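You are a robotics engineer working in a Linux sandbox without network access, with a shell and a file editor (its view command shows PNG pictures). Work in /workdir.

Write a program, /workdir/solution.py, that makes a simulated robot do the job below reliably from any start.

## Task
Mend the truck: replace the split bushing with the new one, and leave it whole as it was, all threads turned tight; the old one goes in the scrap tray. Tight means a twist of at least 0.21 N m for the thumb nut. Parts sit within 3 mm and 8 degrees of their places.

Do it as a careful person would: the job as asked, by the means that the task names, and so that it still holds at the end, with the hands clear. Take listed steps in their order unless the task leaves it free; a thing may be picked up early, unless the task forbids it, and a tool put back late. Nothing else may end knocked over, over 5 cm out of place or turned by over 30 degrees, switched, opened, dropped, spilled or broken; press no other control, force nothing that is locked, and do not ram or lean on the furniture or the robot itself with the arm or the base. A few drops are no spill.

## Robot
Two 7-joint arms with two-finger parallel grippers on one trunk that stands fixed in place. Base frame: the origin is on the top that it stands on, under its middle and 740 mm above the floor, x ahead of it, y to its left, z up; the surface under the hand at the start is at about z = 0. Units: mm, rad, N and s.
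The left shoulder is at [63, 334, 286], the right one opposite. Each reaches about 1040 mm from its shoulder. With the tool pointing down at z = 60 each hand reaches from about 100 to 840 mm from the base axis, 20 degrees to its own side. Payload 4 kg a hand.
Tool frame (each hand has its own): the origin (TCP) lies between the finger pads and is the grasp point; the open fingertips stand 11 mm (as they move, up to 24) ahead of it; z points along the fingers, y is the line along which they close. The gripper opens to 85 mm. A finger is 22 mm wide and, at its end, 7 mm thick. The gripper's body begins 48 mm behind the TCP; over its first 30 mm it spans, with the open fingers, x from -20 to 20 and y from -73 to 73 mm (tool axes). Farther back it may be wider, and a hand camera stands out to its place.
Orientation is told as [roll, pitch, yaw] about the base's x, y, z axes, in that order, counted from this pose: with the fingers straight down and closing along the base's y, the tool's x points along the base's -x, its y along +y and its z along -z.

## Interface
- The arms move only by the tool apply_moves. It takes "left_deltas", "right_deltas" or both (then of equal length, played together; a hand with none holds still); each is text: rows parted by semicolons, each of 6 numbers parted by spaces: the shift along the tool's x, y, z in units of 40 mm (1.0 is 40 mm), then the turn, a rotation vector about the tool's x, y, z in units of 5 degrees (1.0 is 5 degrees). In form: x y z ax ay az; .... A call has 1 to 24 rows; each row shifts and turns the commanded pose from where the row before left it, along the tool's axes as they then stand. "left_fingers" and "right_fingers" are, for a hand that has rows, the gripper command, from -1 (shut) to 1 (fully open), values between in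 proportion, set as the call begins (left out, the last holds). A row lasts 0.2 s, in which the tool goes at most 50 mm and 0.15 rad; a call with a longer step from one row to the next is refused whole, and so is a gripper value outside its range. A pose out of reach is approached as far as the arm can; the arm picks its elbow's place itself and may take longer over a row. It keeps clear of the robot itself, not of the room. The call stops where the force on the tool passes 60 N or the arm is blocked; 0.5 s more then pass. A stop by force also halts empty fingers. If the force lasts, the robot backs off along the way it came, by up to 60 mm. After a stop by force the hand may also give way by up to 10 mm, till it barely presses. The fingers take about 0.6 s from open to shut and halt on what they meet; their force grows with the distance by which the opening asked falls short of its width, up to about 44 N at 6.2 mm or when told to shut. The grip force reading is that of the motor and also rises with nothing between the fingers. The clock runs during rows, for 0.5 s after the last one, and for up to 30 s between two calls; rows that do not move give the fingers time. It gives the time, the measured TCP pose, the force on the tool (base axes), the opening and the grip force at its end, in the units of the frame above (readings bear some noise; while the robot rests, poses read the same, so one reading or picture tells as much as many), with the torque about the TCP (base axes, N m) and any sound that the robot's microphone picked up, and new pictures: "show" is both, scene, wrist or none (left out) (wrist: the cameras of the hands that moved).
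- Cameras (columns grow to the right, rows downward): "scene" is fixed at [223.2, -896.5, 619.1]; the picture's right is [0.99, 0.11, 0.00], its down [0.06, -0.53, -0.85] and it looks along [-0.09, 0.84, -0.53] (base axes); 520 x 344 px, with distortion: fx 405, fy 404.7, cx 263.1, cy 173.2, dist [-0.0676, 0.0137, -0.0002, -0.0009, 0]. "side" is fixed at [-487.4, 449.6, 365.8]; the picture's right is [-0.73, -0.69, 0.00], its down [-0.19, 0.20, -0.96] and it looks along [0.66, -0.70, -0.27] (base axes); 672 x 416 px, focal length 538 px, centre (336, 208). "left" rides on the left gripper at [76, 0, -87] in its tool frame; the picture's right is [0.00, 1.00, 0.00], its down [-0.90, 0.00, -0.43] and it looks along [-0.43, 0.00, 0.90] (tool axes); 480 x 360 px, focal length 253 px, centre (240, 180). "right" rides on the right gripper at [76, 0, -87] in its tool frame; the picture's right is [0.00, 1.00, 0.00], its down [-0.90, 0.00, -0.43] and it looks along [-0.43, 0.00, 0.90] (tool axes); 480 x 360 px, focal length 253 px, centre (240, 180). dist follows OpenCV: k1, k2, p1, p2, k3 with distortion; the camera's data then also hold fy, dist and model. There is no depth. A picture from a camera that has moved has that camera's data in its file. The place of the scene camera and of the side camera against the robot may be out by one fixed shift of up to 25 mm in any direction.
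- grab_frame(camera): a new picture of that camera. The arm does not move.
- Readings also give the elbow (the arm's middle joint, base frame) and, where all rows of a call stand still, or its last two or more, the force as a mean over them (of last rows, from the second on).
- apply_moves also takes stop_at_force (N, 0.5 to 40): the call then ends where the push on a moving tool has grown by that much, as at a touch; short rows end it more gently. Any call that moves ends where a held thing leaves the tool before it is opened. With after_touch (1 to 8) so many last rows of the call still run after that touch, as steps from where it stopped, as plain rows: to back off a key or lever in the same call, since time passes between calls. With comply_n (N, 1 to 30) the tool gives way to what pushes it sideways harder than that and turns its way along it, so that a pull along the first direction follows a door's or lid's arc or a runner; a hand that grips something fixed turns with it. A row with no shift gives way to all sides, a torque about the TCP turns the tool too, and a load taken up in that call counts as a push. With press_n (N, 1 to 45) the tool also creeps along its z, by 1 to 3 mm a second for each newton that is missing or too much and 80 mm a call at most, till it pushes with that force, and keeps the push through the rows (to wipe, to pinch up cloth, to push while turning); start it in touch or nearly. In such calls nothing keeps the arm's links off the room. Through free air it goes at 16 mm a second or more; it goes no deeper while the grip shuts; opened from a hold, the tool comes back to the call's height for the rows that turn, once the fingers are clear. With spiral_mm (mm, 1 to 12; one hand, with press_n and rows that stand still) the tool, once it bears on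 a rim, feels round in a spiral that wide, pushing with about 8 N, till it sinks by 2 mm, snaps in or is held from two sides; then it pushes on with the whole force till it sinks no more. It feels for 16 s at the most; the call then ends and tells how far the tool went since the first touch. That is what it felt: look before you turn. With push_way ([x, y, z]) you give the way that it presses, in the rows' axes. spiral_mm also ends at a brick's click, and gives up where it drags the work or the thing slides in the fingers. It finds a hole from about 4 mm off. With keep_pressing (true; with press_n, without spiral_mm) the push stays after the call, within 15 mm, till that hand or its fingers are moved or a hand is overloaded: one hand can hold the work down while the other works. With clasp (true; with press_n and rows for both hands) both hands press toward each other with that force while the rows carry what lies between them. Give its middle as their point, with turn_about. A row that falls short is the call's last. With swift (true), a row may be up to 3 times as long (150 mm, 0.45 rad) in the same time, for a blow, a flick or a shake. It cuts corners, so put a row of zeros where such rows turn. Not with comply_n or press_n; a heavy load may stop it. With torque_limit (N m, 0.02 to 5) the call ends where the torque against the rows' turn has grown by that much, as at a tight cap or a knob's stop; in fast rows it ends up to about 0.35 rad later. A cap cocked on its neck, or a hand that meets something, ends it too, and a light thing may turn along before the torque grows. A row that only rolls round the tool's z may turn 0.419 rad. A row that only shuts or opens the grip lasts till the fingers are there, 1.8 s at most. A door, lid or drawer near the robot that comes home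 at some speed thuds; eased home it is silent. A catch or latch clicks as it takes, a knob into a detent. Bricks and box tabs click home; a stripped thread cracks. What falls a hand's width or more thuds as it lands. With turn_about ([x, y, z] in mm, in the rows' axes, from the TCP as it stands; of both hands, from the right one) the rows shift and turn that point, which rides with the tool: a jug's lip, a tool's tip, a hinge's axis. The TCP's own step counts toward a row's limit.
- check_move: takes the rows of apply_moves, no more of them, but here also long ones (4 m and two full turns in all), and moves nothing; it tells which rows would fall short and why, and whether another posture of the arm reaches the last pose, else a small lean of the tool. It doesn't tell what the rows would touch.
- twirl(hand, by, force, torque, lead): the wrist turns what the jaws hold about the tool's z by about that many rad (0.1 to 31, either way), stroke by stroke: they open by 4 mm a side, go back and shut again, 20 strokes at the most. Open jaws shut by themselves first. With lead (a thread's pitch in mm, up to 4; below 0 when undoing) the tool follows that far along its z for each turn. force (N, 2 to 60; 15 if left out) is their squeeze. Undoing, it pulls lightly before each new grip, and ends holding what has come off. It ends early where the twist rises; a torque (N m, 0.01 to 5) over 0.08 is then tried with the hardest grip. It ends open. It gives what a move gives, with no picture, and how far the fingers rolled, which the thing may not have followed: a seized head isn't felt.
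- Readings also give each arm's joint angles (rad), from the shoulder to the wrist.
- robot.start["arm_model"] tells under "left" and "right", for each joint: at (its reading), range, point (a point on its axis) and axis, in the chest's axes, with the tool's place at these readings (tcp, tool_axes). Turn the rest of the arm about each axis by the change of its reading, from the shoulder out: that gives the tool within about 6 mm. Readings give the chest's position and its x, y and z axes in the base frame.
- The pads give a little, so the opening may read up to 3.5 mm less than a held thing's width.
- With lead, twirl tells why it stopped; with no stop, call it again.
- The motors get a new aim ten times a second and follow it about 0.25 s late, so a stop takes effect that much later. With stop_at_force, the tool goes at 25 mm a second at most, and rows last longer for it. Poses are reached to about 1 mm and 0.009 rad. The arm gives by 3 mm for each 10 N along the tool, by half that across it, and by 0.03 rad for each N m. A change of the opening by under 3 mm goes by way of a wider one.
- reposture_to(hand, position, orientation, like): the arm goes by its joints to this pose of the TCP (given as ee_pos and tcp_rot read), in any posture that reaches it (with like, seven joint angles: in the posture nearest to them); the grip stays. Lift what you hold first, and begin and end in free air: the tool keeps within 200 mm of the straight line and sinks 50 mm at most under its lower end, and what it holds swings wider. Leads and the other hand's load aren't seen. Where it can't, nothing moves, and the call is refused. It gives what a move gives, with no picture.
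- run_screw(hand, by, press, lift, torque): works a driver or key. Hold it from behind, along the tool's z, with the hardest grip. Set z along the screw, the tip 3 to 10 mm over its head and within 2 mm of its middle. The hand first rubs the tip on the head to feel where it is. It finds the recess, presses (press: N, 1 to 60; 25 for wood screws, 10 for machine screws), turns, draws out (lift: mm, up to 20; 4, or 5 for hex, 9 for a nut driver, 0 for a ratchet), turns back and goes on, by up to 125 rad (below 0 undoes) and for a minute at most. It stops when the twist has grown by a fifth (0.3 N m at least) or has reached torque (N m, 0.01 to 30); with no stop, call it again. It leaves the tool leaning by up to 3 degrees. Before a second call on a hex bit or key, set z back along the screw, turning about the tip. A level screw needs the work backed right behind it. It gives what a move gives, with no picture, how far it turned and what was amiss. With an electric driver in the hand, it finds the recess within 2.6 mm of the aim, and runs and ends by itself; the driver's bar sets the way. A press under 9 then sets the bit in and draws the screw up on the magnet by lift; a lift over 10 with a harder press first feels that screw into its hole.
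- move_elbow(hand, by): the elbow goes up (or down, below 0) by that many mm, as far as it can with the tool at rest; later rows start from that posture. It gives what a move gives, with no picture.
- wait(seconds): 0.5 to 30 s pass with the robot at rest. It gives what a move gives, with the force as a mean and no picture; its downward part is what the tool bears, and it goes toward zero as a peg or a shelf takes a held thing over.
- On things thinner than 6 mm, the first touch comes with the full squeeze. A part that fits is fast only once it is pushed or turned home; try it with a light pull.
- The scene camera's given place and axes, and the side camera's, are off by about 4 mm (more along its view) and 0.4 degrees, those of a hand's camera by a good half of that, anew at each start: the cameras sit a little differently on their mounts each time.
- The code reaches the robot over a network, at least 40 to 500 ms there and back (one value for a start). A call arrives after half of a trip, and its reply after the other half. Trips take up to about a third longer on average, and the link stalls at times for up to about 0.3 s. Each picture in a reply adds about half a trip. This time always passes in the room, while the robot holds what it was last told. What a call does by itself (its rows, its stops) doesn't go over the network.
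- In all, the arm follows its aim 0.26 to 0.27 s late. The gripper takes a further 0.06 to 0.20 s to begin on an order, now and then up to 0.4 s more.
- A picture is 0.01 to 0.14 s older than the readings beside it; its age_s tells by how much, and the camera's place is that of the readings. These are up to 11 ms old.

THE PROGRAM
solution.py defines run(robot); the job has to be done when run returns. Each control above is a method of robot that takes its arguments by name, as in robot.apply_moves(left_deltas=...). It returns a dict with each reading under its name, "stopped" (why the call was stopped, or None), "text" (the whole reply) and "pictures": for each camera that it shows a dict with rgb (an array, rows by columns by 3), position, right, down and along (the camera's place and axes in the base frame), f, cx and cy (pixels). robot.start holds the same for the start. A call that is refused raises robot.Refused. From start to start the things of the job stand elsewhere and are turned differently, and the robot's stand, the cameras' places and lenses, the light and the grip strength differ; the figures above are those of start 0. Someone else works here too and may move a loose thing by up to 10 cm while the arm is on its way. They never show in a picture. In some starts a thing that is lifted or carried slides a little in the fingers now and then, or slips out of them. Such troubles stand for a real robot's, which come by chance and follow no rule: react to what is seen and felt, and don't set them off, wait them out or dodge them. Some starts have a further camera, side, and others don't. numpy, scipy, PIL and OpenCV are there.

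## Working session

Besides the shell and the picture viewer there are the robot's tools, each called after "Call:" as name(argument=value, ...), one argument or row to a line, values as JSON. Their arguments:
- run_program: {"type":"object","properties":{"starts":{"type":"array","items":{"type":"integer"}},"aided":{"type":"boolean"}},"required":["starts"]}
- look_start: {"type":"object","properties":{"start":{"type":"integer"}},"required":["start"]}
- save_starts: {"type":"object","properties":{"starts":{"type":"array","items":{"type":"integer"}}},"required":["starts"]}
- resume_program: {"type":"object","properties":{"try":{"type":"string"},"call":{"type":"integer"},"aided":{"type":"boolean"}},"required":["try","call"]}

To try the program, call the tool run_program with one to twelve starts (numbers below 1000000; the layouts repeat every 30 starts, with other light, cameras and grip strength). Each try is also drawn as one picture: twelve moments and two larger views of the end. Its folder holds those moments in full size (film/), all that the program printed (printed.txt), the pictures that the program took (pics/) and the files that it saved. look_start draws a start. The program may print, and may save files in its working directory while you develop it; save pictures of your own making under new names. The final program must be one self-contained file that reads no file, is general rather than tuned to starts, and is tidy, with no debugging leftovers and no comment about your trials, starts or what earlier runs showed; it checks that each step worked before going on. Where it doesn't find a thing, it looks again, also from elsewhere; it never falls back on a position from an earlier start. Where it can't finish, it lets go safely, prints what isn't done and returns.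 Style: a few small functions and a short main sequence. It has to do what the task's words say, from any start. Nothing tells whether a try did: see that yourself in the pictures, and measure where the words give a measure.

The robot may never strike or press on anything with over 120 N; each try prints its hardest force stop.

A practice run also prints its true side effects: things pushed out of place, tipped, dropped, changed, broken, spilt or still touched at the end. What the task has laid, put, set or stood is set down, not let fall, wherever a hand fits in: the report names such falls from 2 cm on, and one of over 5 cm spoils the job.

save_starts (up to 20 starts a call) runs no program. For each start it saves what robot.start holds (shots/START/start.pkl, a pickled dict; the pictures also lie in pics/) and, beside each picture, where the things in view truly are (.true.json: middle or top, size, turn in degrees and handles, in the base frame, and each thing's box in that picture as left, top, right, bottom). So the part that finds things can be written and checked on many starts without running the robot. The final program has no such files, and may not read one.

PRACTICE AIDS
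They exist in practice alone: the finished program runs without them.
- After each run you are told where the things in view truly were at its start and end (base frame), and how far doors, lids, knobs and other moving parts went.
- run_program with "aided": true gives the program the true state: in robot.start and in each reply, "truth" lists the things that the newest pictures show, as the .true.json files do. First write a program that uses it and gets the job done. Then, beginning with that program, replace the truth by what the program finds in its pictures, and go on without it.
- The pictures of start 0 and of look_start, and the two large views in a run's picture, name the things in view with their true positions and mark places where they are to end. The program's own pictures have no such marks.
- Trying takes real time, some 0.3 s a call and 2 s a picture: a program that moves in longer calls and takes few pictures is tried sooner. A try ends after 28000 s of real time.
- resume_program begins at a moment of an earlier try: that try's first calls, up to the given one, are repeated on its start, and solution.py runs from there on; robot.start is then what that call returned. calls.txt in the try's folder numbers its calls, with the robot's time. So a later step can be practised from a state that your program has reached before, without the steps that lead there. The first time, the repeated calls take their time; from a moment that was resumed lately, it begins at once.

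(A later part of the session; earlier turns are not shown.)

View /workdir/start0/pics/000_scene.png

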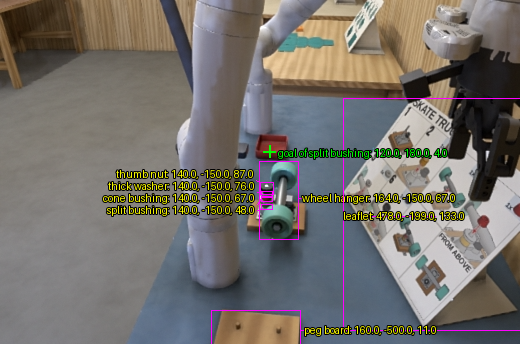

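Call:
run_program(
  starts=[36,31,53,82],
  aided=true,
)

```text
start 36: the program ran to its end; ended at 21 s after 20 calls; force stops 0; side effects: none; picture: runs/016_start36/film.png
truly, at the start (base frame, mm): new bushing middle [412.0, -555.0, 8.0], turned 170.0 degrees; wheel hanger middle [293.0, -344.0, 67.0], turned -45.0 degrees; cone bushing middle [276.0, -361.0, 67.0], turned -45.0 degrees; thick washer middle [276.0, -361.0, 76.0], turned -45.0 degrees; thumb nut middle [276.0, -361.0, 87.0], turned -45.0 degrees; split bushing middle [276.0, -361.0, 48.0], turned -45.0 degrees; truck scrap top [28.0, -141.0, 4.0], turned -45.0 degrees; leaflet middle [538.0, -54.0, 133.0], turned -46.0 degrees; peg board middle [537.0, -594.0, 11.0], turned -45.0 degrees; sun stick middle [262.0, 106.0, 9.0], turned -134.0 degrees
truly, at the end (base frame, mm): new bushing middle [412.0, -555.0, 8.0], turned 170.0 degrees; wheel hanger middle [293.0, -344.0, 67.0], turned -45.0 degrees; cone bushing middle [276.0, -361.0, 67.0], turned -45.0 degrees; thick washer middle [276.0, -361.0, 76.0], turned -45.0 degrees; thumb nut middle [276.0, -361.0, 87.0], turned -45.0 degrees; split bushing middle [276.0, -361.0, 48.0], turned -45.0 degrees; truck scrap top [28.0, -141.0, 4.0], turned -45.0 degrees; leaflet middle [538.0, -54.0, 133.0], turned -46.0 degrees; sun stick middle [262.0, 106.0, 9.0], turned -134.0 degrees
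d truck: 0.47 [ 283.  -349.8    0. ] [ 0.  0. 52.] 
   6.3 travel<make_way_for  l  7 [458.5 -30.9 376.2] e[-0.3 -2.3  0.1] y0.1 t0.2 F[ 0.5  0.4 -0.1] Tz-0.02 w85.1 sw0 
       check [ 283.  -349.8  325. ] [-180.     0.  -140.1] every row is in reach
   8.1 travel<orbit         r  6 [ 282.6 -349.3  375.9] e[-0.4  0.5 -0.5] y40.0 t0.3 F[ 0.  -1.1 -0.2] Tz0.03 w85.2 sw-4 
   9.4 travel<orbit         r  3 [ 282.9 -349.9  324.5] e[-0.1 -0.1 -0.5] y39.9 t0.3 F[ 0.  -0.1  0.5] Tz-0.03 w85.2 sw-3 
       look new[412, -555, 8]y170t0 hanger[293, -344, 67]y-45t0 cone[276, -361, 67]y-45t0 washer[276, -361, 76]y-45t0 nut[276, -361, 87]y-45t0 split[276, -361, 48]y-45t0
       check [ 283.  -349.8  325. ] [180.    0.  -50.1] every row is in reach
  12.6 travel<orbit         r 12 [ 283.4 -349.5  325. ] e[0.4 0.3 0. ] y130.1 t0.2 F[-1.2  0.6  0.5] Tz0.02 w85.2 sw-8 
       look new[412, -555, 8]y170t0 hanger[293, -344, 67]y-45t0 cone[276, -361, 67]y-45t0 washer[276, -361, 76]y-45t0 nut[276, -361, 87]y-45t0 split[276, -361, 48]y-45t0
       check [ 283.  -349.8  325. ] [180.    0.   39.9] every row is in reach
  15.8 travel<orbit         r 12 [ 283.2 -349.5  324.7] e[ 0.2  0.3 -0.3] y-140.1 t0.2 F[-0.3  0.7  0.1] Tz-0.01 w85.2 sw-15 
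       look new[412, -555, 8]y170t0 hanger[293, -344, 67]y-45t0 cone[276, -361, 67]y-45t0 washer[276, -361, 76]y-45t0 nut[276, -361, 87]y-45t0 split[276, -361, 48]y-45t0
       check [ 283.  -349.8  325. ] [180.    0.  129.9] every row is in reach
  19.0 travel<orbit         r 12 [ 283.3 -349.1  325.1] e[0.3 0.7 0.1] y-50.0 t0.1 F[-0.2  0.2 -0.1] Tz-0.03 w85.2 sw-31 
       look new[412, -555, 8]y170t0 hanger[293, -344, 67]y-45t0 cone[276, -361, 67]y-45t0 washer[276, -361, 76]y-45t0 nut[276, -361, 87]y-45t0 split[276, -361, 48]y-45t0
       truck [ 281.8 -357.8    0. ] [ 0.   0.  49.2] 0.443607 [1.08 0.63 4.64] [-0.04  0.04 -0.  ]
Stopped: the truck does not look as it should. Not done: find the truck, the new bushing and the scrap tray; take off the thumb nut; take off the thick washer; take off the cone bushing; take off the wheel hanger; scrap the split bushing; mount the new bushing; mount the wheel hanger; mount the cone bushing; mount the thick washer; screw on the thumb nut; check the finished truck.
  20.4 withdraw             l  2 [458.6 -29.4 376.4] e[-0.1 -0.1  0.2] y0.1 t0.2 F[-0.1 -1.2  0. ] Tz-0.01 w85.1 sw0 
  21.3 withdraw             r  2 [ 283.3 -349.1  325.1] e[0.2 0.5 0. ] y-50.1 t0.2 F[-0.5 -0.4 -1.3] Tz0.04 w85.2 sw-31

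start 31: the program ran to its end; ended at 646 s after 366 calls; force stops 0; side effects: none; picture: runs/016_start31/film.png
truly, at the start (base frame, mm): new bushing middle [257.0, -289.0, 8.0], turned -90.0 degrees; wheel hanger middle [164.0, -150.0, 67.0], turned -90.0 degrees; cone bushing middle [140.0, -150.0, 67.0], turned -90.0 degrees; thick washer middle [140.0, -150.0, 76.0], turned -90.0 degrees; thumb nut middle [140.0, -150.0, 87.0], turned -90.0 degrees; split bushing middle [140.0, -150.0, 48.0], turned -90.0 degrees; truck scrap top [120.0, 180.0, 4.0], turned -90.0 degrees; leaflet middle [462.0, -243.0, 133.0], turned -86.0 degrees; sun stick middle [460.0, 190.0, 9.0], turned -179.0 degrees; peg board middle [160.0, -500.0, 11.0], turned -90.0 degrees
truly, at the end (base frame, mm): new bushing middle [140.0, -149.0, 47.0], turned -31.0 degrees; wheel hanger middle [165.0, -150.0, 67.0], turned -91.0 degrees; cone bushing middle [139.0, -150.0, 67.0], turned 120.0 degrees; thick washer middle [140.0, -150.0, 76.0], turned 91.0 degrees; thumb nut middle [140.0, -150.0, 87.0], turned -17.0 degrees; split bushing middle [123.0, 181.0, 12.0], turned -9.0 degrees; truck scrap top [120.0, 180.0, 4.0], turned -90.0 degrees; leaflet middle [462.0, -243.0, 133.0], turned -86.0 degrees; scrap tray middle [120.0, 180.0, 14.0], turned -90.0 degrees; peg board middle [160.0, -500.0, 11.0], turned -90.0 degrees
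 t0.2 F[-0.3 -0.2  1.2] Tz0.03 w29.8 sw-17 
 603.7 stroke<screw_on      l  2 [ 139.6 -150.2  111.5] e[-0.1 -0.3  0.8] y-140.9 t0.2 F[ 0.  -0.7  0.6] Tz0.0 w29.8 sw-17 
 608.0 roll<stroke          l 17 [ 140.5 -150.3  110.7] e[ 0.9 -0.3 -0.3] y-20.9 t0.4 F[ 3.2  0.2 -0.3] Tz-0.01 w29.8 sw26 
 609.6 fingers<regrip_nut   l  1 [ 139.2 -150.2  111.6] e[-0.4 -0.2  0.6] y-20.9 t0.3 F[ 0.3 -0.1  0.8] Tz-0.02 w40.4 sw26 
 613.9 roll<regrip_nut      l 17 [ 139.9 -150.   111.4] e[ 0.3 -0.   0.4] y-140.5 t0.2 F[ 0.   0.  -0.2] Tz0.01 w40.4 sw-19 
 615.0 fingers<shut_on      l  1 [ 140.  -150.3  111.5] e[ 0.3 -0.3  0.4] y-140.7 t0.1 F[-1.6  0.9  1.2] Tz0.02 w29.9 sw-17 
 616.1 stroke<screw_on      l  2 [ 140.  -150.3  111.5] e[ 0.3 -0.3  1.4] y-140.7 t0.0 F[-0.1  0.4  2. ] Tz-0.01 w29.9 sw-17 
 620.5 roll<stroke          l 17 [ 140.1 -149.7  110.2] e[0.4 0.3 0.1] y-20.8 t0.3 F[-0.1 -1.9  1.9] Tz0.1 w29.8 sw25 
 621.6 fingers<regrip_nut   l  1 [ 139.9 -148.7  109.1] e[ 0.1  1.2 -1. ] y-20.8 t0.1 F[ 0.7  0.2 -0.2] Tz0.02 w40.6 sw25 
 625.9 roll<regrip_nut      l 17 [ 139.3 -149.7  109.3] e[-0.5  0.2 -0.8] y-140.6 t0.3 F[-0.7  0.3 -1.1] Tz0.02 w40.6 sw-18 
 627.0 fingers<shut_on      l  1 [ 139.6 -150.   109.2] e[-0.1 -0.2 -0.7] y-140.7 t0.3 F[ 0.7 -0.9  1.1] Tz0.02 w28.3 sw-18 
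 628.1 stroke<screw_on      l  2 [ 139.6 -150.   109.2] e[-0.1 -0.2  0.3] y-140.7 t0.3 F[ 1.6 -1.4 -0.8] Tz0.03 w28.3 sw-18 
 629.2 roll<stroke          l 17 [ 139.6 -149.9  109.1] e[-0.1 -0.1  0.2] y-149.6 t0.5 F[ 1.7 -1.5  0.8] Tz-0.07 w28.3 sw-16 ['stopped in row 2 (left hand): the torque grew by the amount asked; the commanded pose is now the measured one']
 641.2 screw_on<transfer    l  0 [ 139.7 -149.9  108.9] e[0. 0. 0.] y-161.0 t0.3 F[ 0.7  0.2 -1.2] Tz0.0 w42.9 sw-13 ['fingers rolled: 0.035', 'strokes: 2', 'stopped: the twist at the wrist rose to the torque asked for']
 642.3 fingers<release      l  1 [ 139.7 -149.9  109. ] e[0.  0.  0.1] y-161.0 t0.3 F[ 0.1 -0.5  0.9] Tz-0.01 w55.7 sw-13 
 643.8 release<screw_on     l  4 [ 138.6 -149.1  169.1] e[-1.1  0.5  0.2] y-161.0 t0.3 F[-0.3  0.4  0.6] Tz0.0 w55.7 sw-13 
== check the finished truck
       inspect thumb nut 0.00 [ 0.  0.  0.  0.  0. -0.]
       inspect wheel hanger 0.00 [ 0.  0.  0.  0.  0. -0.]
 645.1 withdraw             l  3 [ 138.5 -152.2  240.3] e[-0.8 -2.8  0.3] y-161.0 t0.3 F[ 0.7 -0.6 -0.2] Tz0.0 w55.7 sw-12 
 646.2 withdraw             r  2 [ 459.8 -615.9  348. ] e[ 1.9  0.4 -1. ] y0.1 t0.2 F[0.2 0.  0.8] Tz0.0 w85.0 sw14

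start 53: the program ran to its end; ended at 742 s after 478 calls; force stops 0; side effects: none; picture: runs/016_start53/film.png
truly, at the start (base frame, mm): new bushing middle [379.0, -547.0, 8.0], turned -90.0 degrees; wheel hanger middle [363.0, -414.0, 67.0], turned -45.0 degrees; cone bushing middle [346.0, -431.0, 67.0], turned -45.0 degrees; thick washer middle [346.0, -431.0, 76.0], turned -45.0 degrees; thumb nut middle [346.0, -431.0, 87.0], turned -45.0 degrees; split bushing middle [346.0, -431.0, 48.0], turned -45.0 degrees; truck scrap top [99.0, -212.0, 4.0], turned -45.0 degrees; leaflet middle [600.0, -295.0, 133.0], turned -33.0 degrees; sun stick middle [332.0, 35.0, 9.0], turned -134.0 degrees; peg board middle [608.0, -665.0, 11.0], turned -45.0 degrees
truly, at the end (base frame, mm): new bushing middle [346.0, -431.0, 47.0], turned 16.0 degrees; wheel hanger middle [364.0, -414.0, 67.0], turned -46.0 degrees; cone bushing middle [346.0, -431.0, 67.0], turned 41.0 degrees; thick washer middle [346.0, -432.0, 76.0], turned -47.0 degrees; thumb nut middle [346.0, -431.0, 87.0], turned 121.0 degrees; split bushing middle [94.0, -214.0, 12.0], turned -70.0 degrees; truck scrap top [99.0, -212.0, 4.0], turned -45.0 degrees; leaflet middle [600.0, -295.0, 133.0], turned -33.0 degrees; scrap tray middle [99.0, -212.0, 14.0], turned -45.0 degrees; sun stick middle [332.0, 35.0, 9.0], turned -134.0 degrees; peg board middle [608.0, -665.0, 11.0], turned -45.0 degrees
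t_on      r  1 [ 346.8 -432.1  113.3] e[ 0.7 -0.   0.1] y-79.7 t0.3 F[1.7 1.5 0.6] Tz0.0 w28.7 sw-18 
 695.6 stroke<screw_on      r  2 [ 346.8 -432.1  113.3] e[ 0.7 -0.   1.1] y-79.7 t0.3 F[0.6 0.5 3.6] Tz0.02 w28.7 sw-18 
 699.9 roll<stroke          r 17 [ 347.1 -430.7  112.3] e[1.  1.4 0.1] y40.1 t0.2 F[ 1.9  3.4 -0.1] Tz0.06 w28.4 sw13 
 701.0 fingers<regrip_nut   r  1 [ 346.4 -431.8  112.4] e[0.3 0.3 0.2] y40.0 t0.2 F[0.2 0.1 0.6] Tz0.02 w40.7 sw13 
 705.2 roll<regrip_nut      r 17 [ 346.3 -431.1  111.5] e[ 0.2  1.  -0.7] y-79.8 t0.2 F[-0.8  0.5 -0.4] Tz0.04 w40.7 sw-20 
 706.5 fingers<shut_on      r  1 [ 346.5 -431.1  111.5] e[ 0.4  0.7 -0.5] y-80.0 t0.3 F[ 1.2 -0.4 -0.5] Tz-0.03 w29.9 sw-20 
 707.7 stroke<screw_on      r  2 [ 346.5 -431.1  111.6] e[0.4 0.7 0.6] y-80.0 t0.3 F[1.  0.1 3.3] Tz-0.02 w29.9 sw-20 
 711.9 roll<stroke          r 17 [ 346.3 -431.5  110.7] e[ 0.2  0.3 -0.3] y40.0 t0.2 F[-1.2  2.1  0.6] Tz-0.02 w29.9 sw12 
 713.0 fingers<regrip_nut   r  1 [ 346.5 -431.9  110.6] e[ 0.4 -0.1 -0.4] y39.9 t0.2 F[ 0.8  0.  -0.4] Tz0.0 w40.3 sw11 
 717.2 roll<regrip_nut      r 17 [ 346.1 -431.3  110.8] e[-0.   0.5 -0.2] y-79.4 t0.2 F[ 0.1 -0.8 -0.4] Tz0.0 w41.1 sw-20 
 718.6 fingers<shut_on      r  1 [ 346.3 -431.3  111.1] e[0.2 0.3 0.2] y-79.5 t0.1 F[1.5 0.7 0.6] Tz0.05 w29.9 sw-19 
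 719.7 stroke<screw_on      r  2 [ 346.3 -431.3  111.1] e[0.2 0.3 1.2] y-79.5 t0.1 F[-0.8  1.2  3. ] Tz-0.01 w29.9 sw-19 
 724.2 roll<stroke          r 17 [ 346.5 -431.2  110. ] e[0.4 0.4 0.1] y40.4 t0.1 F[0.8 0.2 0.2] Tz-0.07 w29.9 sw10 ['stopped in row 17 (right hand): the torque grew by the amount asked; the commanded pose is now the measured one']
 737.1 screw_on<transfer    r  0 [ 346.  -431.3  109.9] e[0. 0. 0.] y13.4 t0.3 F[-0.3  0.6 -0.3] Tz-0.01 w44.6 sw14 ['fingers rolled: 0.192', 'strokes: 2', 'stopped: the twist at the wrist rose to the torque asked for']
 738.2 fingers<release      r  1 [ 346.  -431.3  109.9] e[0. 0. 0.] y13.4 t0.3 F[0.8 0.4 0. ] Tz0.02 w57.9 sw14 
 739.7 release<screw_on     r  4 [ 344.8 -431.8  171.5] e[-1.  -0.3  1.6] y13.4 t0.3 F[ 0.2  1.2 -1.1] Tz-0.02 w57.9 sw10 
== check the finished truck
       inspect thumb nut 0.00 [-0.  0.  0.  0.  0.  0.]
       inspect wheel hanger 0.00 [-0.  0.  0.  0.  0.  0.]
 740.8 withdraw             l  2 [535.4 -76.7 347.4] e[-1.8 -0.1 -0.8] y-0.0 t0.2 F[0.  0.4 0.4] Tz0.0 w85.1 sw8 
 742.2 withdraw             r  3 [ 344.6 -432.1  237.4] e[-0.9 -0.5 -2.6] y13.4 t0.3 F[-0.2 -0.3  0.1] Tz-0.02 w57.9 sw3

start 82: the program ran to its end; ended at 228 s after 108 calls; force stops 0; side effects: none; picture: runs/016_start82/film.png
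truly, at the start (base frame, mm): new bushing middle [211.0, -436.0, 18.0], turned 8.0 degrees; wheel hanger middle [164.0, -150.0, 67.0], turned -90.0 degrees; cone bushing middle [140.0, -150.0, 67.0], turned -90.0 degrees; thick washer middle [140.0, -150.0, 76.0], turned -90.0 degrees; thumb nut middle [140.0, -150.0, 87.0], turned -90.0 degrees; split bushing middle [140.0, -150.0, 48.0], turned -90.0 degrees; truck scrap top [120.0, 180.0, 4.0], turned -90.0 degrees; leaflet middle [489.0, -159.0, 133.0], turned -93.0 degrees; peg board middle [196.0, -502.0, 11.0], turned -99.0 degrees; sun stick middle [460.0, 190.0, 9.0], turned -179.0 degrees
truly, at the end (base frame, mm): new bushing middle [211.0, -436.0, 18.0], turned 8.0 degrees; wheel hanger middle [165.0, -150.0, 66.0], turned -89.0 degrees; cone bushing middle [140.0, -150.0, 68.0], turned -89.0 degrees; thick washer middle [140.0, -150.0, 77.0], turned -89.0 degrees; thumb nut middle [116.0, -196.0, 26.0], turned -79.0 degrees; split bushing middle [140.0, -150.0, 48.0], turned -90.0 degrees; truck scrap top [120.0, 180.0, 4.0], turned -90.0 degrees; leaflet middle [489.0, -159.0, 133.0], turned -93.0 degrees; peg board middle [196.0, -502.0, 11.0], turned -99.0 degrees; scrap tray middle [120.0, 180.0, 14.0], turned -90.0 degrees
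3. ] e[ 0.2 -0.4 12.1] y-0.1 t0.1 F[-0.4  6.8 23.6] Tz0.01 w13.8 sw10 
the left hand does not get to [ 140. -150.   91.]
       check [ 139.5 -150.1   30.9] [180.   0. 180.] every row is in reach
       chosen of 10, cost 368
 209.3 travel<hover_over    l  2 [ 139.8 -150.5  103. ] e[ 0.3 -0.4 12.1] y-0.1 t0.1 F[-0.9  7.7 23.7] Tz0.04 w13.8 sw10 
 210.6 travel<hover_over    l  2 [ 139.8 -150.5  103. ] e[ 0.3 -0.4 12.1] y-0.1 t0.1 F[-0.1  7.  23.7] Tz0.02 w13.8 sw10 
 212.0 travel<hover_over    l  2 [ 139.8 -150.5  103. ] e[ 0.3 -0.4 12.1] y-0.1 t0.1 F[-0.9  6.4 23.2] Tz0.01 w13.8 sw10 
the left hand does not get to [ 140. -150.   91.]
       check [ 139.5 -150.1   30.9] [180.   0. 180.] every row is in reach
       chosen of 10, cost 368
 213.8 travel<hover_over    l  2 [ 139.8 -150.5  103. ] e[ 0.3 -0.4 12.1] y-0.1 t0.1 F[-0.2  7.5 24.1] Tz0.0 w13.8 sw10 
 215.1 travel<hover_over    l  2 [ 139.8 -150.5  103. ] e[ 0.3 -0.4 12.1] y-0.1 t0.1 F[-0.2  6.3 24.5] Tz-0.03 w13.8 sw10 
 216.5 travel<hover_over    l  2 [ 139.8 -150.5  103. ] e[ 0.3 -0.4 12.1] y-0.1 t0.1 F[-0.6  7.3 24.4] Tz0.03 w13.8 sw10 
the left hand does not get to [ 140. -150.   91.]
       check [ 139.5 -150.1   30.9] [180.   0. 180.] every row is in reach
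       chosen of 10, cost 368
 218.3 travel<hover_over    l  2 [ 139.8 -150.5  103. ] e[ 0.3 -0.4 12.1] y-0.1 t0.1 F[-1.4  7.2 23.6] Tz0.0 w13.8 sw10 
 219.8 travel<hover_over    l  2 [ 139.8 -150.5  103. ] e[ 0.3 -0.4 12.1] y-0.1 t0.1 F[-0.2  6.9 23.6] Tz-0.04 w13.8 sw10 
 221.1 travel<hover_over    l  2 [ 139.8 -150.5  103. ] e[ 0.3 -0.4 12.1] y-0.1 t0.1 F[-1.4  6.8 23.8] Tz0.01 w13.8 sw10 
the left hand does not get to [ 140. -150.   91.]
Stopped: the thumb nut could not be put in its place. Not done: take off the thumb nut; take off the thick washer; take off the cone bushing; take off the wheel hanger; scrap the split bushing; mount the new bushing; mount the wheel hanger; mount the cone bushing; mount the thick washer; screw on the thumb nut; check the finished truck.
 223.4 fingers<release      l  1 [ 139.9 -150.3  103.5] e[ 0.4 -0.2 12.6] y-0.0 t0.3 F[0.3 0.3 0.3] Tz-0.02 w27.0 sw10 
 225.3 release<withdraw     l  5 [ 139.8 -150.2  150.5] e[ 0.3 -0.1 -0.4] y0.0 t0.2 F[ 0.1  0.8 -0.2] Tz0.01 w27.0 sw10 
 226.9 withdraw             l  3 [ 138.6 -150.7  241. ] e[-1.  -0.6  1. ] y0.0 t0.3 F[-1.  -0.3 -0.1] Tz0.0 w27.0 sw10 
 228.2 withdraw             r  2 [ 369.5 -506.7  358.1] e[0.  0.  0.1] y-0.1 t0.0 F[0.4 0.4 0.9] Tz-0.03 w85.1 sw4
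```

```bash
cd /workdir && cut -c1-260 runs/016_start82/printed.txt | head -150 | grep -v "stroke\|regrip_nut\|shut_on"
```

```text
== find the truck, the new bushing and the scrap tray
   1.8 survey               l  5 [234.3  20.1 376.9] e[-0.2  0.1  0.6] y0.1 t27.8 F[-0.5  0.4 -0.3] Tz0.02 w85.1 sw5 
       look new[211, -436, 18]y8t0 hanger[164, -150, 67]y-90t0 cone[140, -150, 67]y-90t0 washer[140, -150, 76]y-90t0 nut[140, -150, 87]y-90t0 split[140, -150, 48]y-90t0
   4.6 survey               r  6 [ 283.4 -489.9  375.9] e[ 0.1  0.  -0.4] y19.9 t28.1 F[-0.5  0.1 -0.4] Tz0.01 w85.1 sw4 
       look new[211, -436, 18]y8t0 hanger[164, -150, 67]y-90t0 cone[140, -150, 67]y-90t0 washer[140, -150, 76]y-90t0 nut[140, -150, 87]y-90t0 split[140, -150, 48]y-90t0
       find truck: 0.79 [ 142.2 -152.     0. ] [0.  0.  0.1] 
       find truck: 0.00 None 
   7.7 travel<make_way_for  r  6 [ 369.7 -506.8  376.5] e[ 0.2 -0.1  0.3] y-0.1 t0.0 F[0.3 0.4 0.1] Tz-0.03 w85.1 sw4 
   9.1 travel<make_way_for  r  2 [ 369.4 -506.7  358. ] e[-0.1  0.  -0.4] y-0.1 t0.1 F[-0.4 -0.5 -0.2] Tz-0.02 w85.1 sw4 
       check [ 142.2 -152.   325. ] [180.    0.  144.7] every row is in reach
  11.9 travel<orbit         l  7 [ 141.6 -153.   376.9] e[-0.6 -1.   0.4] y-35.2 t0.2 F[-0.2  0.3  0.5] Tz0.02 w85.1 sw11 
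  13.4 travel<orbit         l  3 [ 142.5 -152.2  326. ] e[ 0.3 -0.2  1. ] y-35.2 t0.1 F[-0.4  0.  -0.6] Tz0.02 w85.1 sw10 
       look new[211, -436, 18]y8t0 hanger[164, -150, 67]y-90t0 cone[140, -150, 67]y-90t0 washer[140, -150, 76]y-90t0 nut[140, -150, 87]y-90t0 split[140, -150, 48]y-90t0
       check [ 142.2 -152.   325. ] [-180.     0.  -125.3] every row is in reach
  17.9 travel<orbit         l 12 [ 141.8 -151.1  324.6] e[-0.4  0.9 -0.7] y54.6 t0.3 F[0.  0.1 0.9] Tz-0.02 w85.1 sw0 
       look new[211, -436, 18]y8t0 hanger[164, -150, 67]y-90t0 cone[140, -150, 67]y-90t0 washer[140, -150, 76]y-90t0 nut[140, -150, 87]y-90t0 split[140, -150, 48]y-90t0
       check [ 142.2 -152.   325. ] [180.    0.  -35.3] every row is in reach
  22.5 travel<orbit         l 12 [ 141.8 -150.8  324.2] e[-0.4  1.2 -0.9] y144.5 t0.2 F[-0.5 -0.9 -0.8] Tz0.0 w85.1 sw-9 
       look new[211, -436, 18]y8t0 hanger[164, -150, 67]y-90t0 cone[140, -150, 67]y-90t0 washer[140, -150, 76]y-90t0 nut[140, -150, 87]y-90t0 split[140, -150, 48]y-90t0
       check [ 142.2 -152.   325. ] [180.    0.   54.7] every row is in reach
  27.1 travel<orbit         l 12 [ 142.  -151.2  324. ] e[-0.2  0.8 -1. ] y-125.4 t0.3 F[-0.9 -0.1 -0.1] Tz-0.02 w85.1 sw-21 
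       look new[211, -436, 18]y8t0 hanger[164, -150, 67]y-90t0 cone[140, -150, 67]y-90t0 washer[140, -150, 76]y-90t0 nut[140, -150, 87]y-90t0 split[140, -150, 48]y-90t0
       truck [ 139.5 -150.1    0. ] [0.  0.  0.2] 0.87837636 [ 1.07 -1.47  3.79] [ 0.14 -0.04 -0.02]
       find new bushing: 0.58 [ 190.1 -112.6   -5.4] [0. 0. 0.] [0.37]
       find new bushing: 0.99 [ 209.9 -434.     0.6] [0. 0. 0.] [0.91]
       find new bushing: 0.00 None 0.29
       find new bushing: 0.42 [ 216.9 -187.3    1.7] [0. 0. 0.] [0.32]
       find new bushing: 0.53 [ 25.6 338.4   1.3] [0. 0. 0.] [0.3]
       find new bushing: 0.98 [ 211.1 -444.2   -0.1] [0. 0. 0.] [0.9]
       find scrap tray: 0.65 [124.8 178.6   0. ] [ 0.   0.  89.7] 
       find scrap tray: 0.00 None 
       find scrap tray: 0.00 None 
       find scrap tray: 0.00 None 
       find scrap tray: 0.49 [126.5 173.6   0. ] [ 0.  0. 91.] 
       find scrap tray: 0.00 None 
       check [220.   15.3  41.6] [180.   11.5  90. ] every row is in reach
       chosen of 250, cost 52
[ WARN:0@50.117] global loadsave.cpp:1063 imwrite_ Unsupported depth image for selected encoder is fallbacked to CV_8U.
== take off the thumb nut
  35.0 travel<unscrew       l 24 [ 140.4 -150.   325. ] e[0.3 0.4 0.3] y37.0 t0.2 F[-1.2 -0.8 -0.2] Tz0.0 w85.1 sw3 
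  37.6 travel<unscrew       l  8 [ 140.1 -149.7  324.6] e[ 0.5  0.2 -0.2] y-20.5 t0.2 F[ 0.  -1.   0.6] Tz0.01 w85.1 sw9 
  39.7 travel<unscrew       l  5 [ 138.9 -150.   155.9] e[-0.6  0.1  0.9] y-20.4 t0.2 F[ 0.7 -0.8 -0.1] Tz-0.03 w85.1 sw8 
 146.6 feel<unscrew         l  5 [ 140.3 -149.6  117.8] e[ 0.8  0.4 -5.2] y-140.2 t0.1 F[ 1.6 -0.3  1.1] Tz0.03 w29.7 sw-21 ["stopped in row 3 (left hand): the force on the tool changed by as much as was asked; the commanded pose now lies on the row's line"]
 160.5 feel<unscrew         l  5 [ 140.2 -150.2  118.8] e[-0.1 -0.4 -5.1] y-140.3 t0.2 F[ 0.6  0.5 -0.4] Tz0.02 w29.9 sw-21 ["stopped in row 4 (left hand): the force on the tool changed by as much as was asked; the commanded pose now lies on the row's line"]
 174.4 feel<unscrew         l  5 [ 139.8 -149.6  124.9] e[-0.2  0.5 -0.1] y-140.7 t0.3 F[ 2.5  1.7 -0.5] Tz0.02 w28.7 sw-20 
 176.3 unscrew<take         l  4 [ 139.8 -149.8  139.5] e[-0.2  0.3  0.5] y-140.9 t0.1 F[-0.8  0.4  0. ] Tz0.01 w28.7 sw-20 
       check [  20.  -140.    30.9] [180.   0.  30.] every row is in reach
       chosen of 250, cost 24
 178.4 travel<park          l  3 [ 140.6 -149.5  230. ] e[0.7 0.5 0.8] y-140.9 t0.2 F[ 0.2  0.6 -0.4] Tz-0.01 w0.1 sw-19 
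the thumb nut has slipped out of the fingers
 179.5 travel<unscrew       l 24 [ 140.5 -149.6  229.8] e[0.9 0.4 0.4] y-140.9 t0.1 F[ 0.3  0.  -0.6] Tz-0.02 w0.1 sw-19 ['stopped in row 1 (left hand): the held thing left the tool; the commanded pose is now the measured one']
 185.3 travel<unscrew       l 24 [ 140.2 -149.9  230. ] e[0.5 0.1 0.5] y20.5 t0.1 F[ 0.3  0.9 -0.5] Tz-0.04 w0.1 sw7 
 187.5 travel<unscrew       l  6 [ 140.5 -150.   229.5] e[ 0.8  0.  -0.1] y-20.9 t0.3 F[ 0.1 -0.2  0.2] Tz0.04 w0.1 sw12 
 189.1 travel<unscrew       l  3 [ 139.9 -149.3  155.3] e[0.4 0.8 0.3] y-20.8 t0.2 F[-0.3  0.3  0. ] Tz-0.01 w0.1 sw12 
 197.4 fingers<release      l  1 [ 139.6 -150.3  118.7] e[ 0.1 -0.2 -0.1] y-20.3 t0.1 F[-0.6 -0.9 -1.1] Tz0.0 w12.8 sw12 
the thumb nut is not between the fingers
       check [ 139.5 -150.1   30.9] [180.   0. 180.] every row is in reach
       chosen of 10, cost 369
 201.2 travel<hover_over    l  2 [ 140.  -149.9  208.8] e[0.2 0.4 0. ] y-20.3 t0.0 F[-0.5 -0.1  0.3] Tz0.02 w12.8 sw12 
 202.9 travel<hover_over    l  4 [ 139.7 -150.2  208.7] e[ 0.2 -0.1 -0.1] y-0.0 t0.1 F[ 0.2  0.  -0.3] Tz0.03 w12.8 sw9 
 204.8 travel<hover_over    l  4 [ 139.6 -150.4  103. ] e[ 0.1 -0.3 12.1] y-0.1 t0.2 F[-1.2  6.9 24.5] Tz0.0 w13.6 sw10 
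 206.2 travel<hover_over    l  2 [ 139.7 -150.5  103. ] e[ 0.2 -0.4 12.1] y-0.1 t0.1 F[-1.6  6.5 24.7] Tz0.02 w13.8 sw10 
 207.5 travel<hover_over    l  2 [ 139.7 -150.5  103. ] e[ 0.2 -0.4 12.1] y-0.1 t0.1 F[-0.4  6.8 23.6] Tz0.01 w13.8 sw10 
the left hand does not get to [ 140. -150.   91.]
       check [ 139.5 -150.1   30.9] [180.   0. 180.] every row is in reach
       chosen of 10, cost 368
 209.3 travel<hover_over    l  2 [ 139.8 -150.5  103. ] e[ 0.3 -0.4 12.1] y-0.1 t0.1 F[-0.9  7.7 23.7] Tz0.04 w13.8 sw10 
 210.6 travel<hover_over    l  2 [ 139.8 -150.5  103. ] e[ 0.3 -0.4 12.1] y-0.1 t0.1 F[-0.1  7.  23.7] Tz0.02 w13.8 sw10 
 212.0 travel<hover_over    l  2 [ 139.8 -150.5  103. ] e[ 0.3 -0.4 12.1] y-0.1 t0.1 F[-0.9  6.4 23.2] Tz0.01 w13.8 sw10 
the left hand does not get to [ 140. -150.   91.]
       check [ 139.5 -150.1   30.9] [180.   0. 180.] every row is in reach
       chosen of 10, cost 368
 213.8 travel<hover_over    l  2 [ 139.8 -150.5  103. ] e[ 0.3 -0.4 12.1] y-0.1 t0.1 F[-0.2  7.5 24.1] Tz0.0 w13.8 sw10 
 215.1 travel<hover_over    l  2 [ 139.8 -150.5  103. ] e[ 0.3 -0.4 12.1] y-0.1 t0.1 F[-0.2  6.3 24.5] Tz-0.03 w13.8 sw10 
 216.5 travel<hover_over    l  2 [ 139.8 -150.5  103. ] e[ 0.3 -0.4 12.1] y-0.1 t0.1 F[-0.6  7.3 24.4] Tz0.03 w13.8 sw10 
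the left hand does not get to [ 140. -150.   91.]
       check [ 139.5 -150.1   30.9] [180.   0. 180.] every row is in reach
       chosen of 10, cost 368
 218.3 travel<hover_over    l  2 [ 139.8 -150.5  103. ] e[ 0.3 -0.4 12.1] y-0.1 t0.1 F[-1.4  7.2 23.6] Tz0.0 w13.8 sw10 
 219.8 travel<hover_over    l  2 [ 139.8 -150.5  103. ] e[ 0.3 -0.4 12.1] y-0.1 t0.1 F[-0.2  6.9 23.6] Tz-0.04 w13.8 sw10 
 221.1 travel<hover_over    l  2 [ 139.8 -150.5  103. ] e[ 0.3 -0.4 12.1] y-0.1 t0.1 F[-1.4  6.8 23.8] Tz0.01 w13.8 sw10 
the left hand does not get to [ 140. -150.   91.]
Stopped: the thumb nut could not be put in its place. Not done: take off the thumb nut; take off the thick washer; take off the cone bushing; take off the wheel hanger; scrap the split bushing; mount the new bushing; mount the wheel hanger; mount the cone bush
 223.4 fingers<release      l  1 [ 139.9 -150.3  103.5] e[ 0.4 -0.2 12.6] y-0.0 t0.3 F[0.3 0.3 0.3] Tz-0.02 w27.0 sw10 
 225.3 release<withdraw     l  5 [ 139.8 -150.2  150.5] e[ 0.3 -0.1 -0.4] y0.0 t0.2 F[ 0.1  0.8 -0.2] Tz0.01 w27.0 sw10 
 226.9 withdraw             l  3 [ 138.6 -150.7  241. ] e[-1.  -0.6  1. ] y0.0 t0.3 F[-1.  -0.3 -0.1] Tz0.0 w27.0 sw10 
 228.2 withdraw             r  2 [ 369.5 -506.7  358.1] e[0.  0.  0.1] y-0.1 t0.0 F[0.4 0.4 0.9] Tz-0.03 w85.1 sw4 
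```

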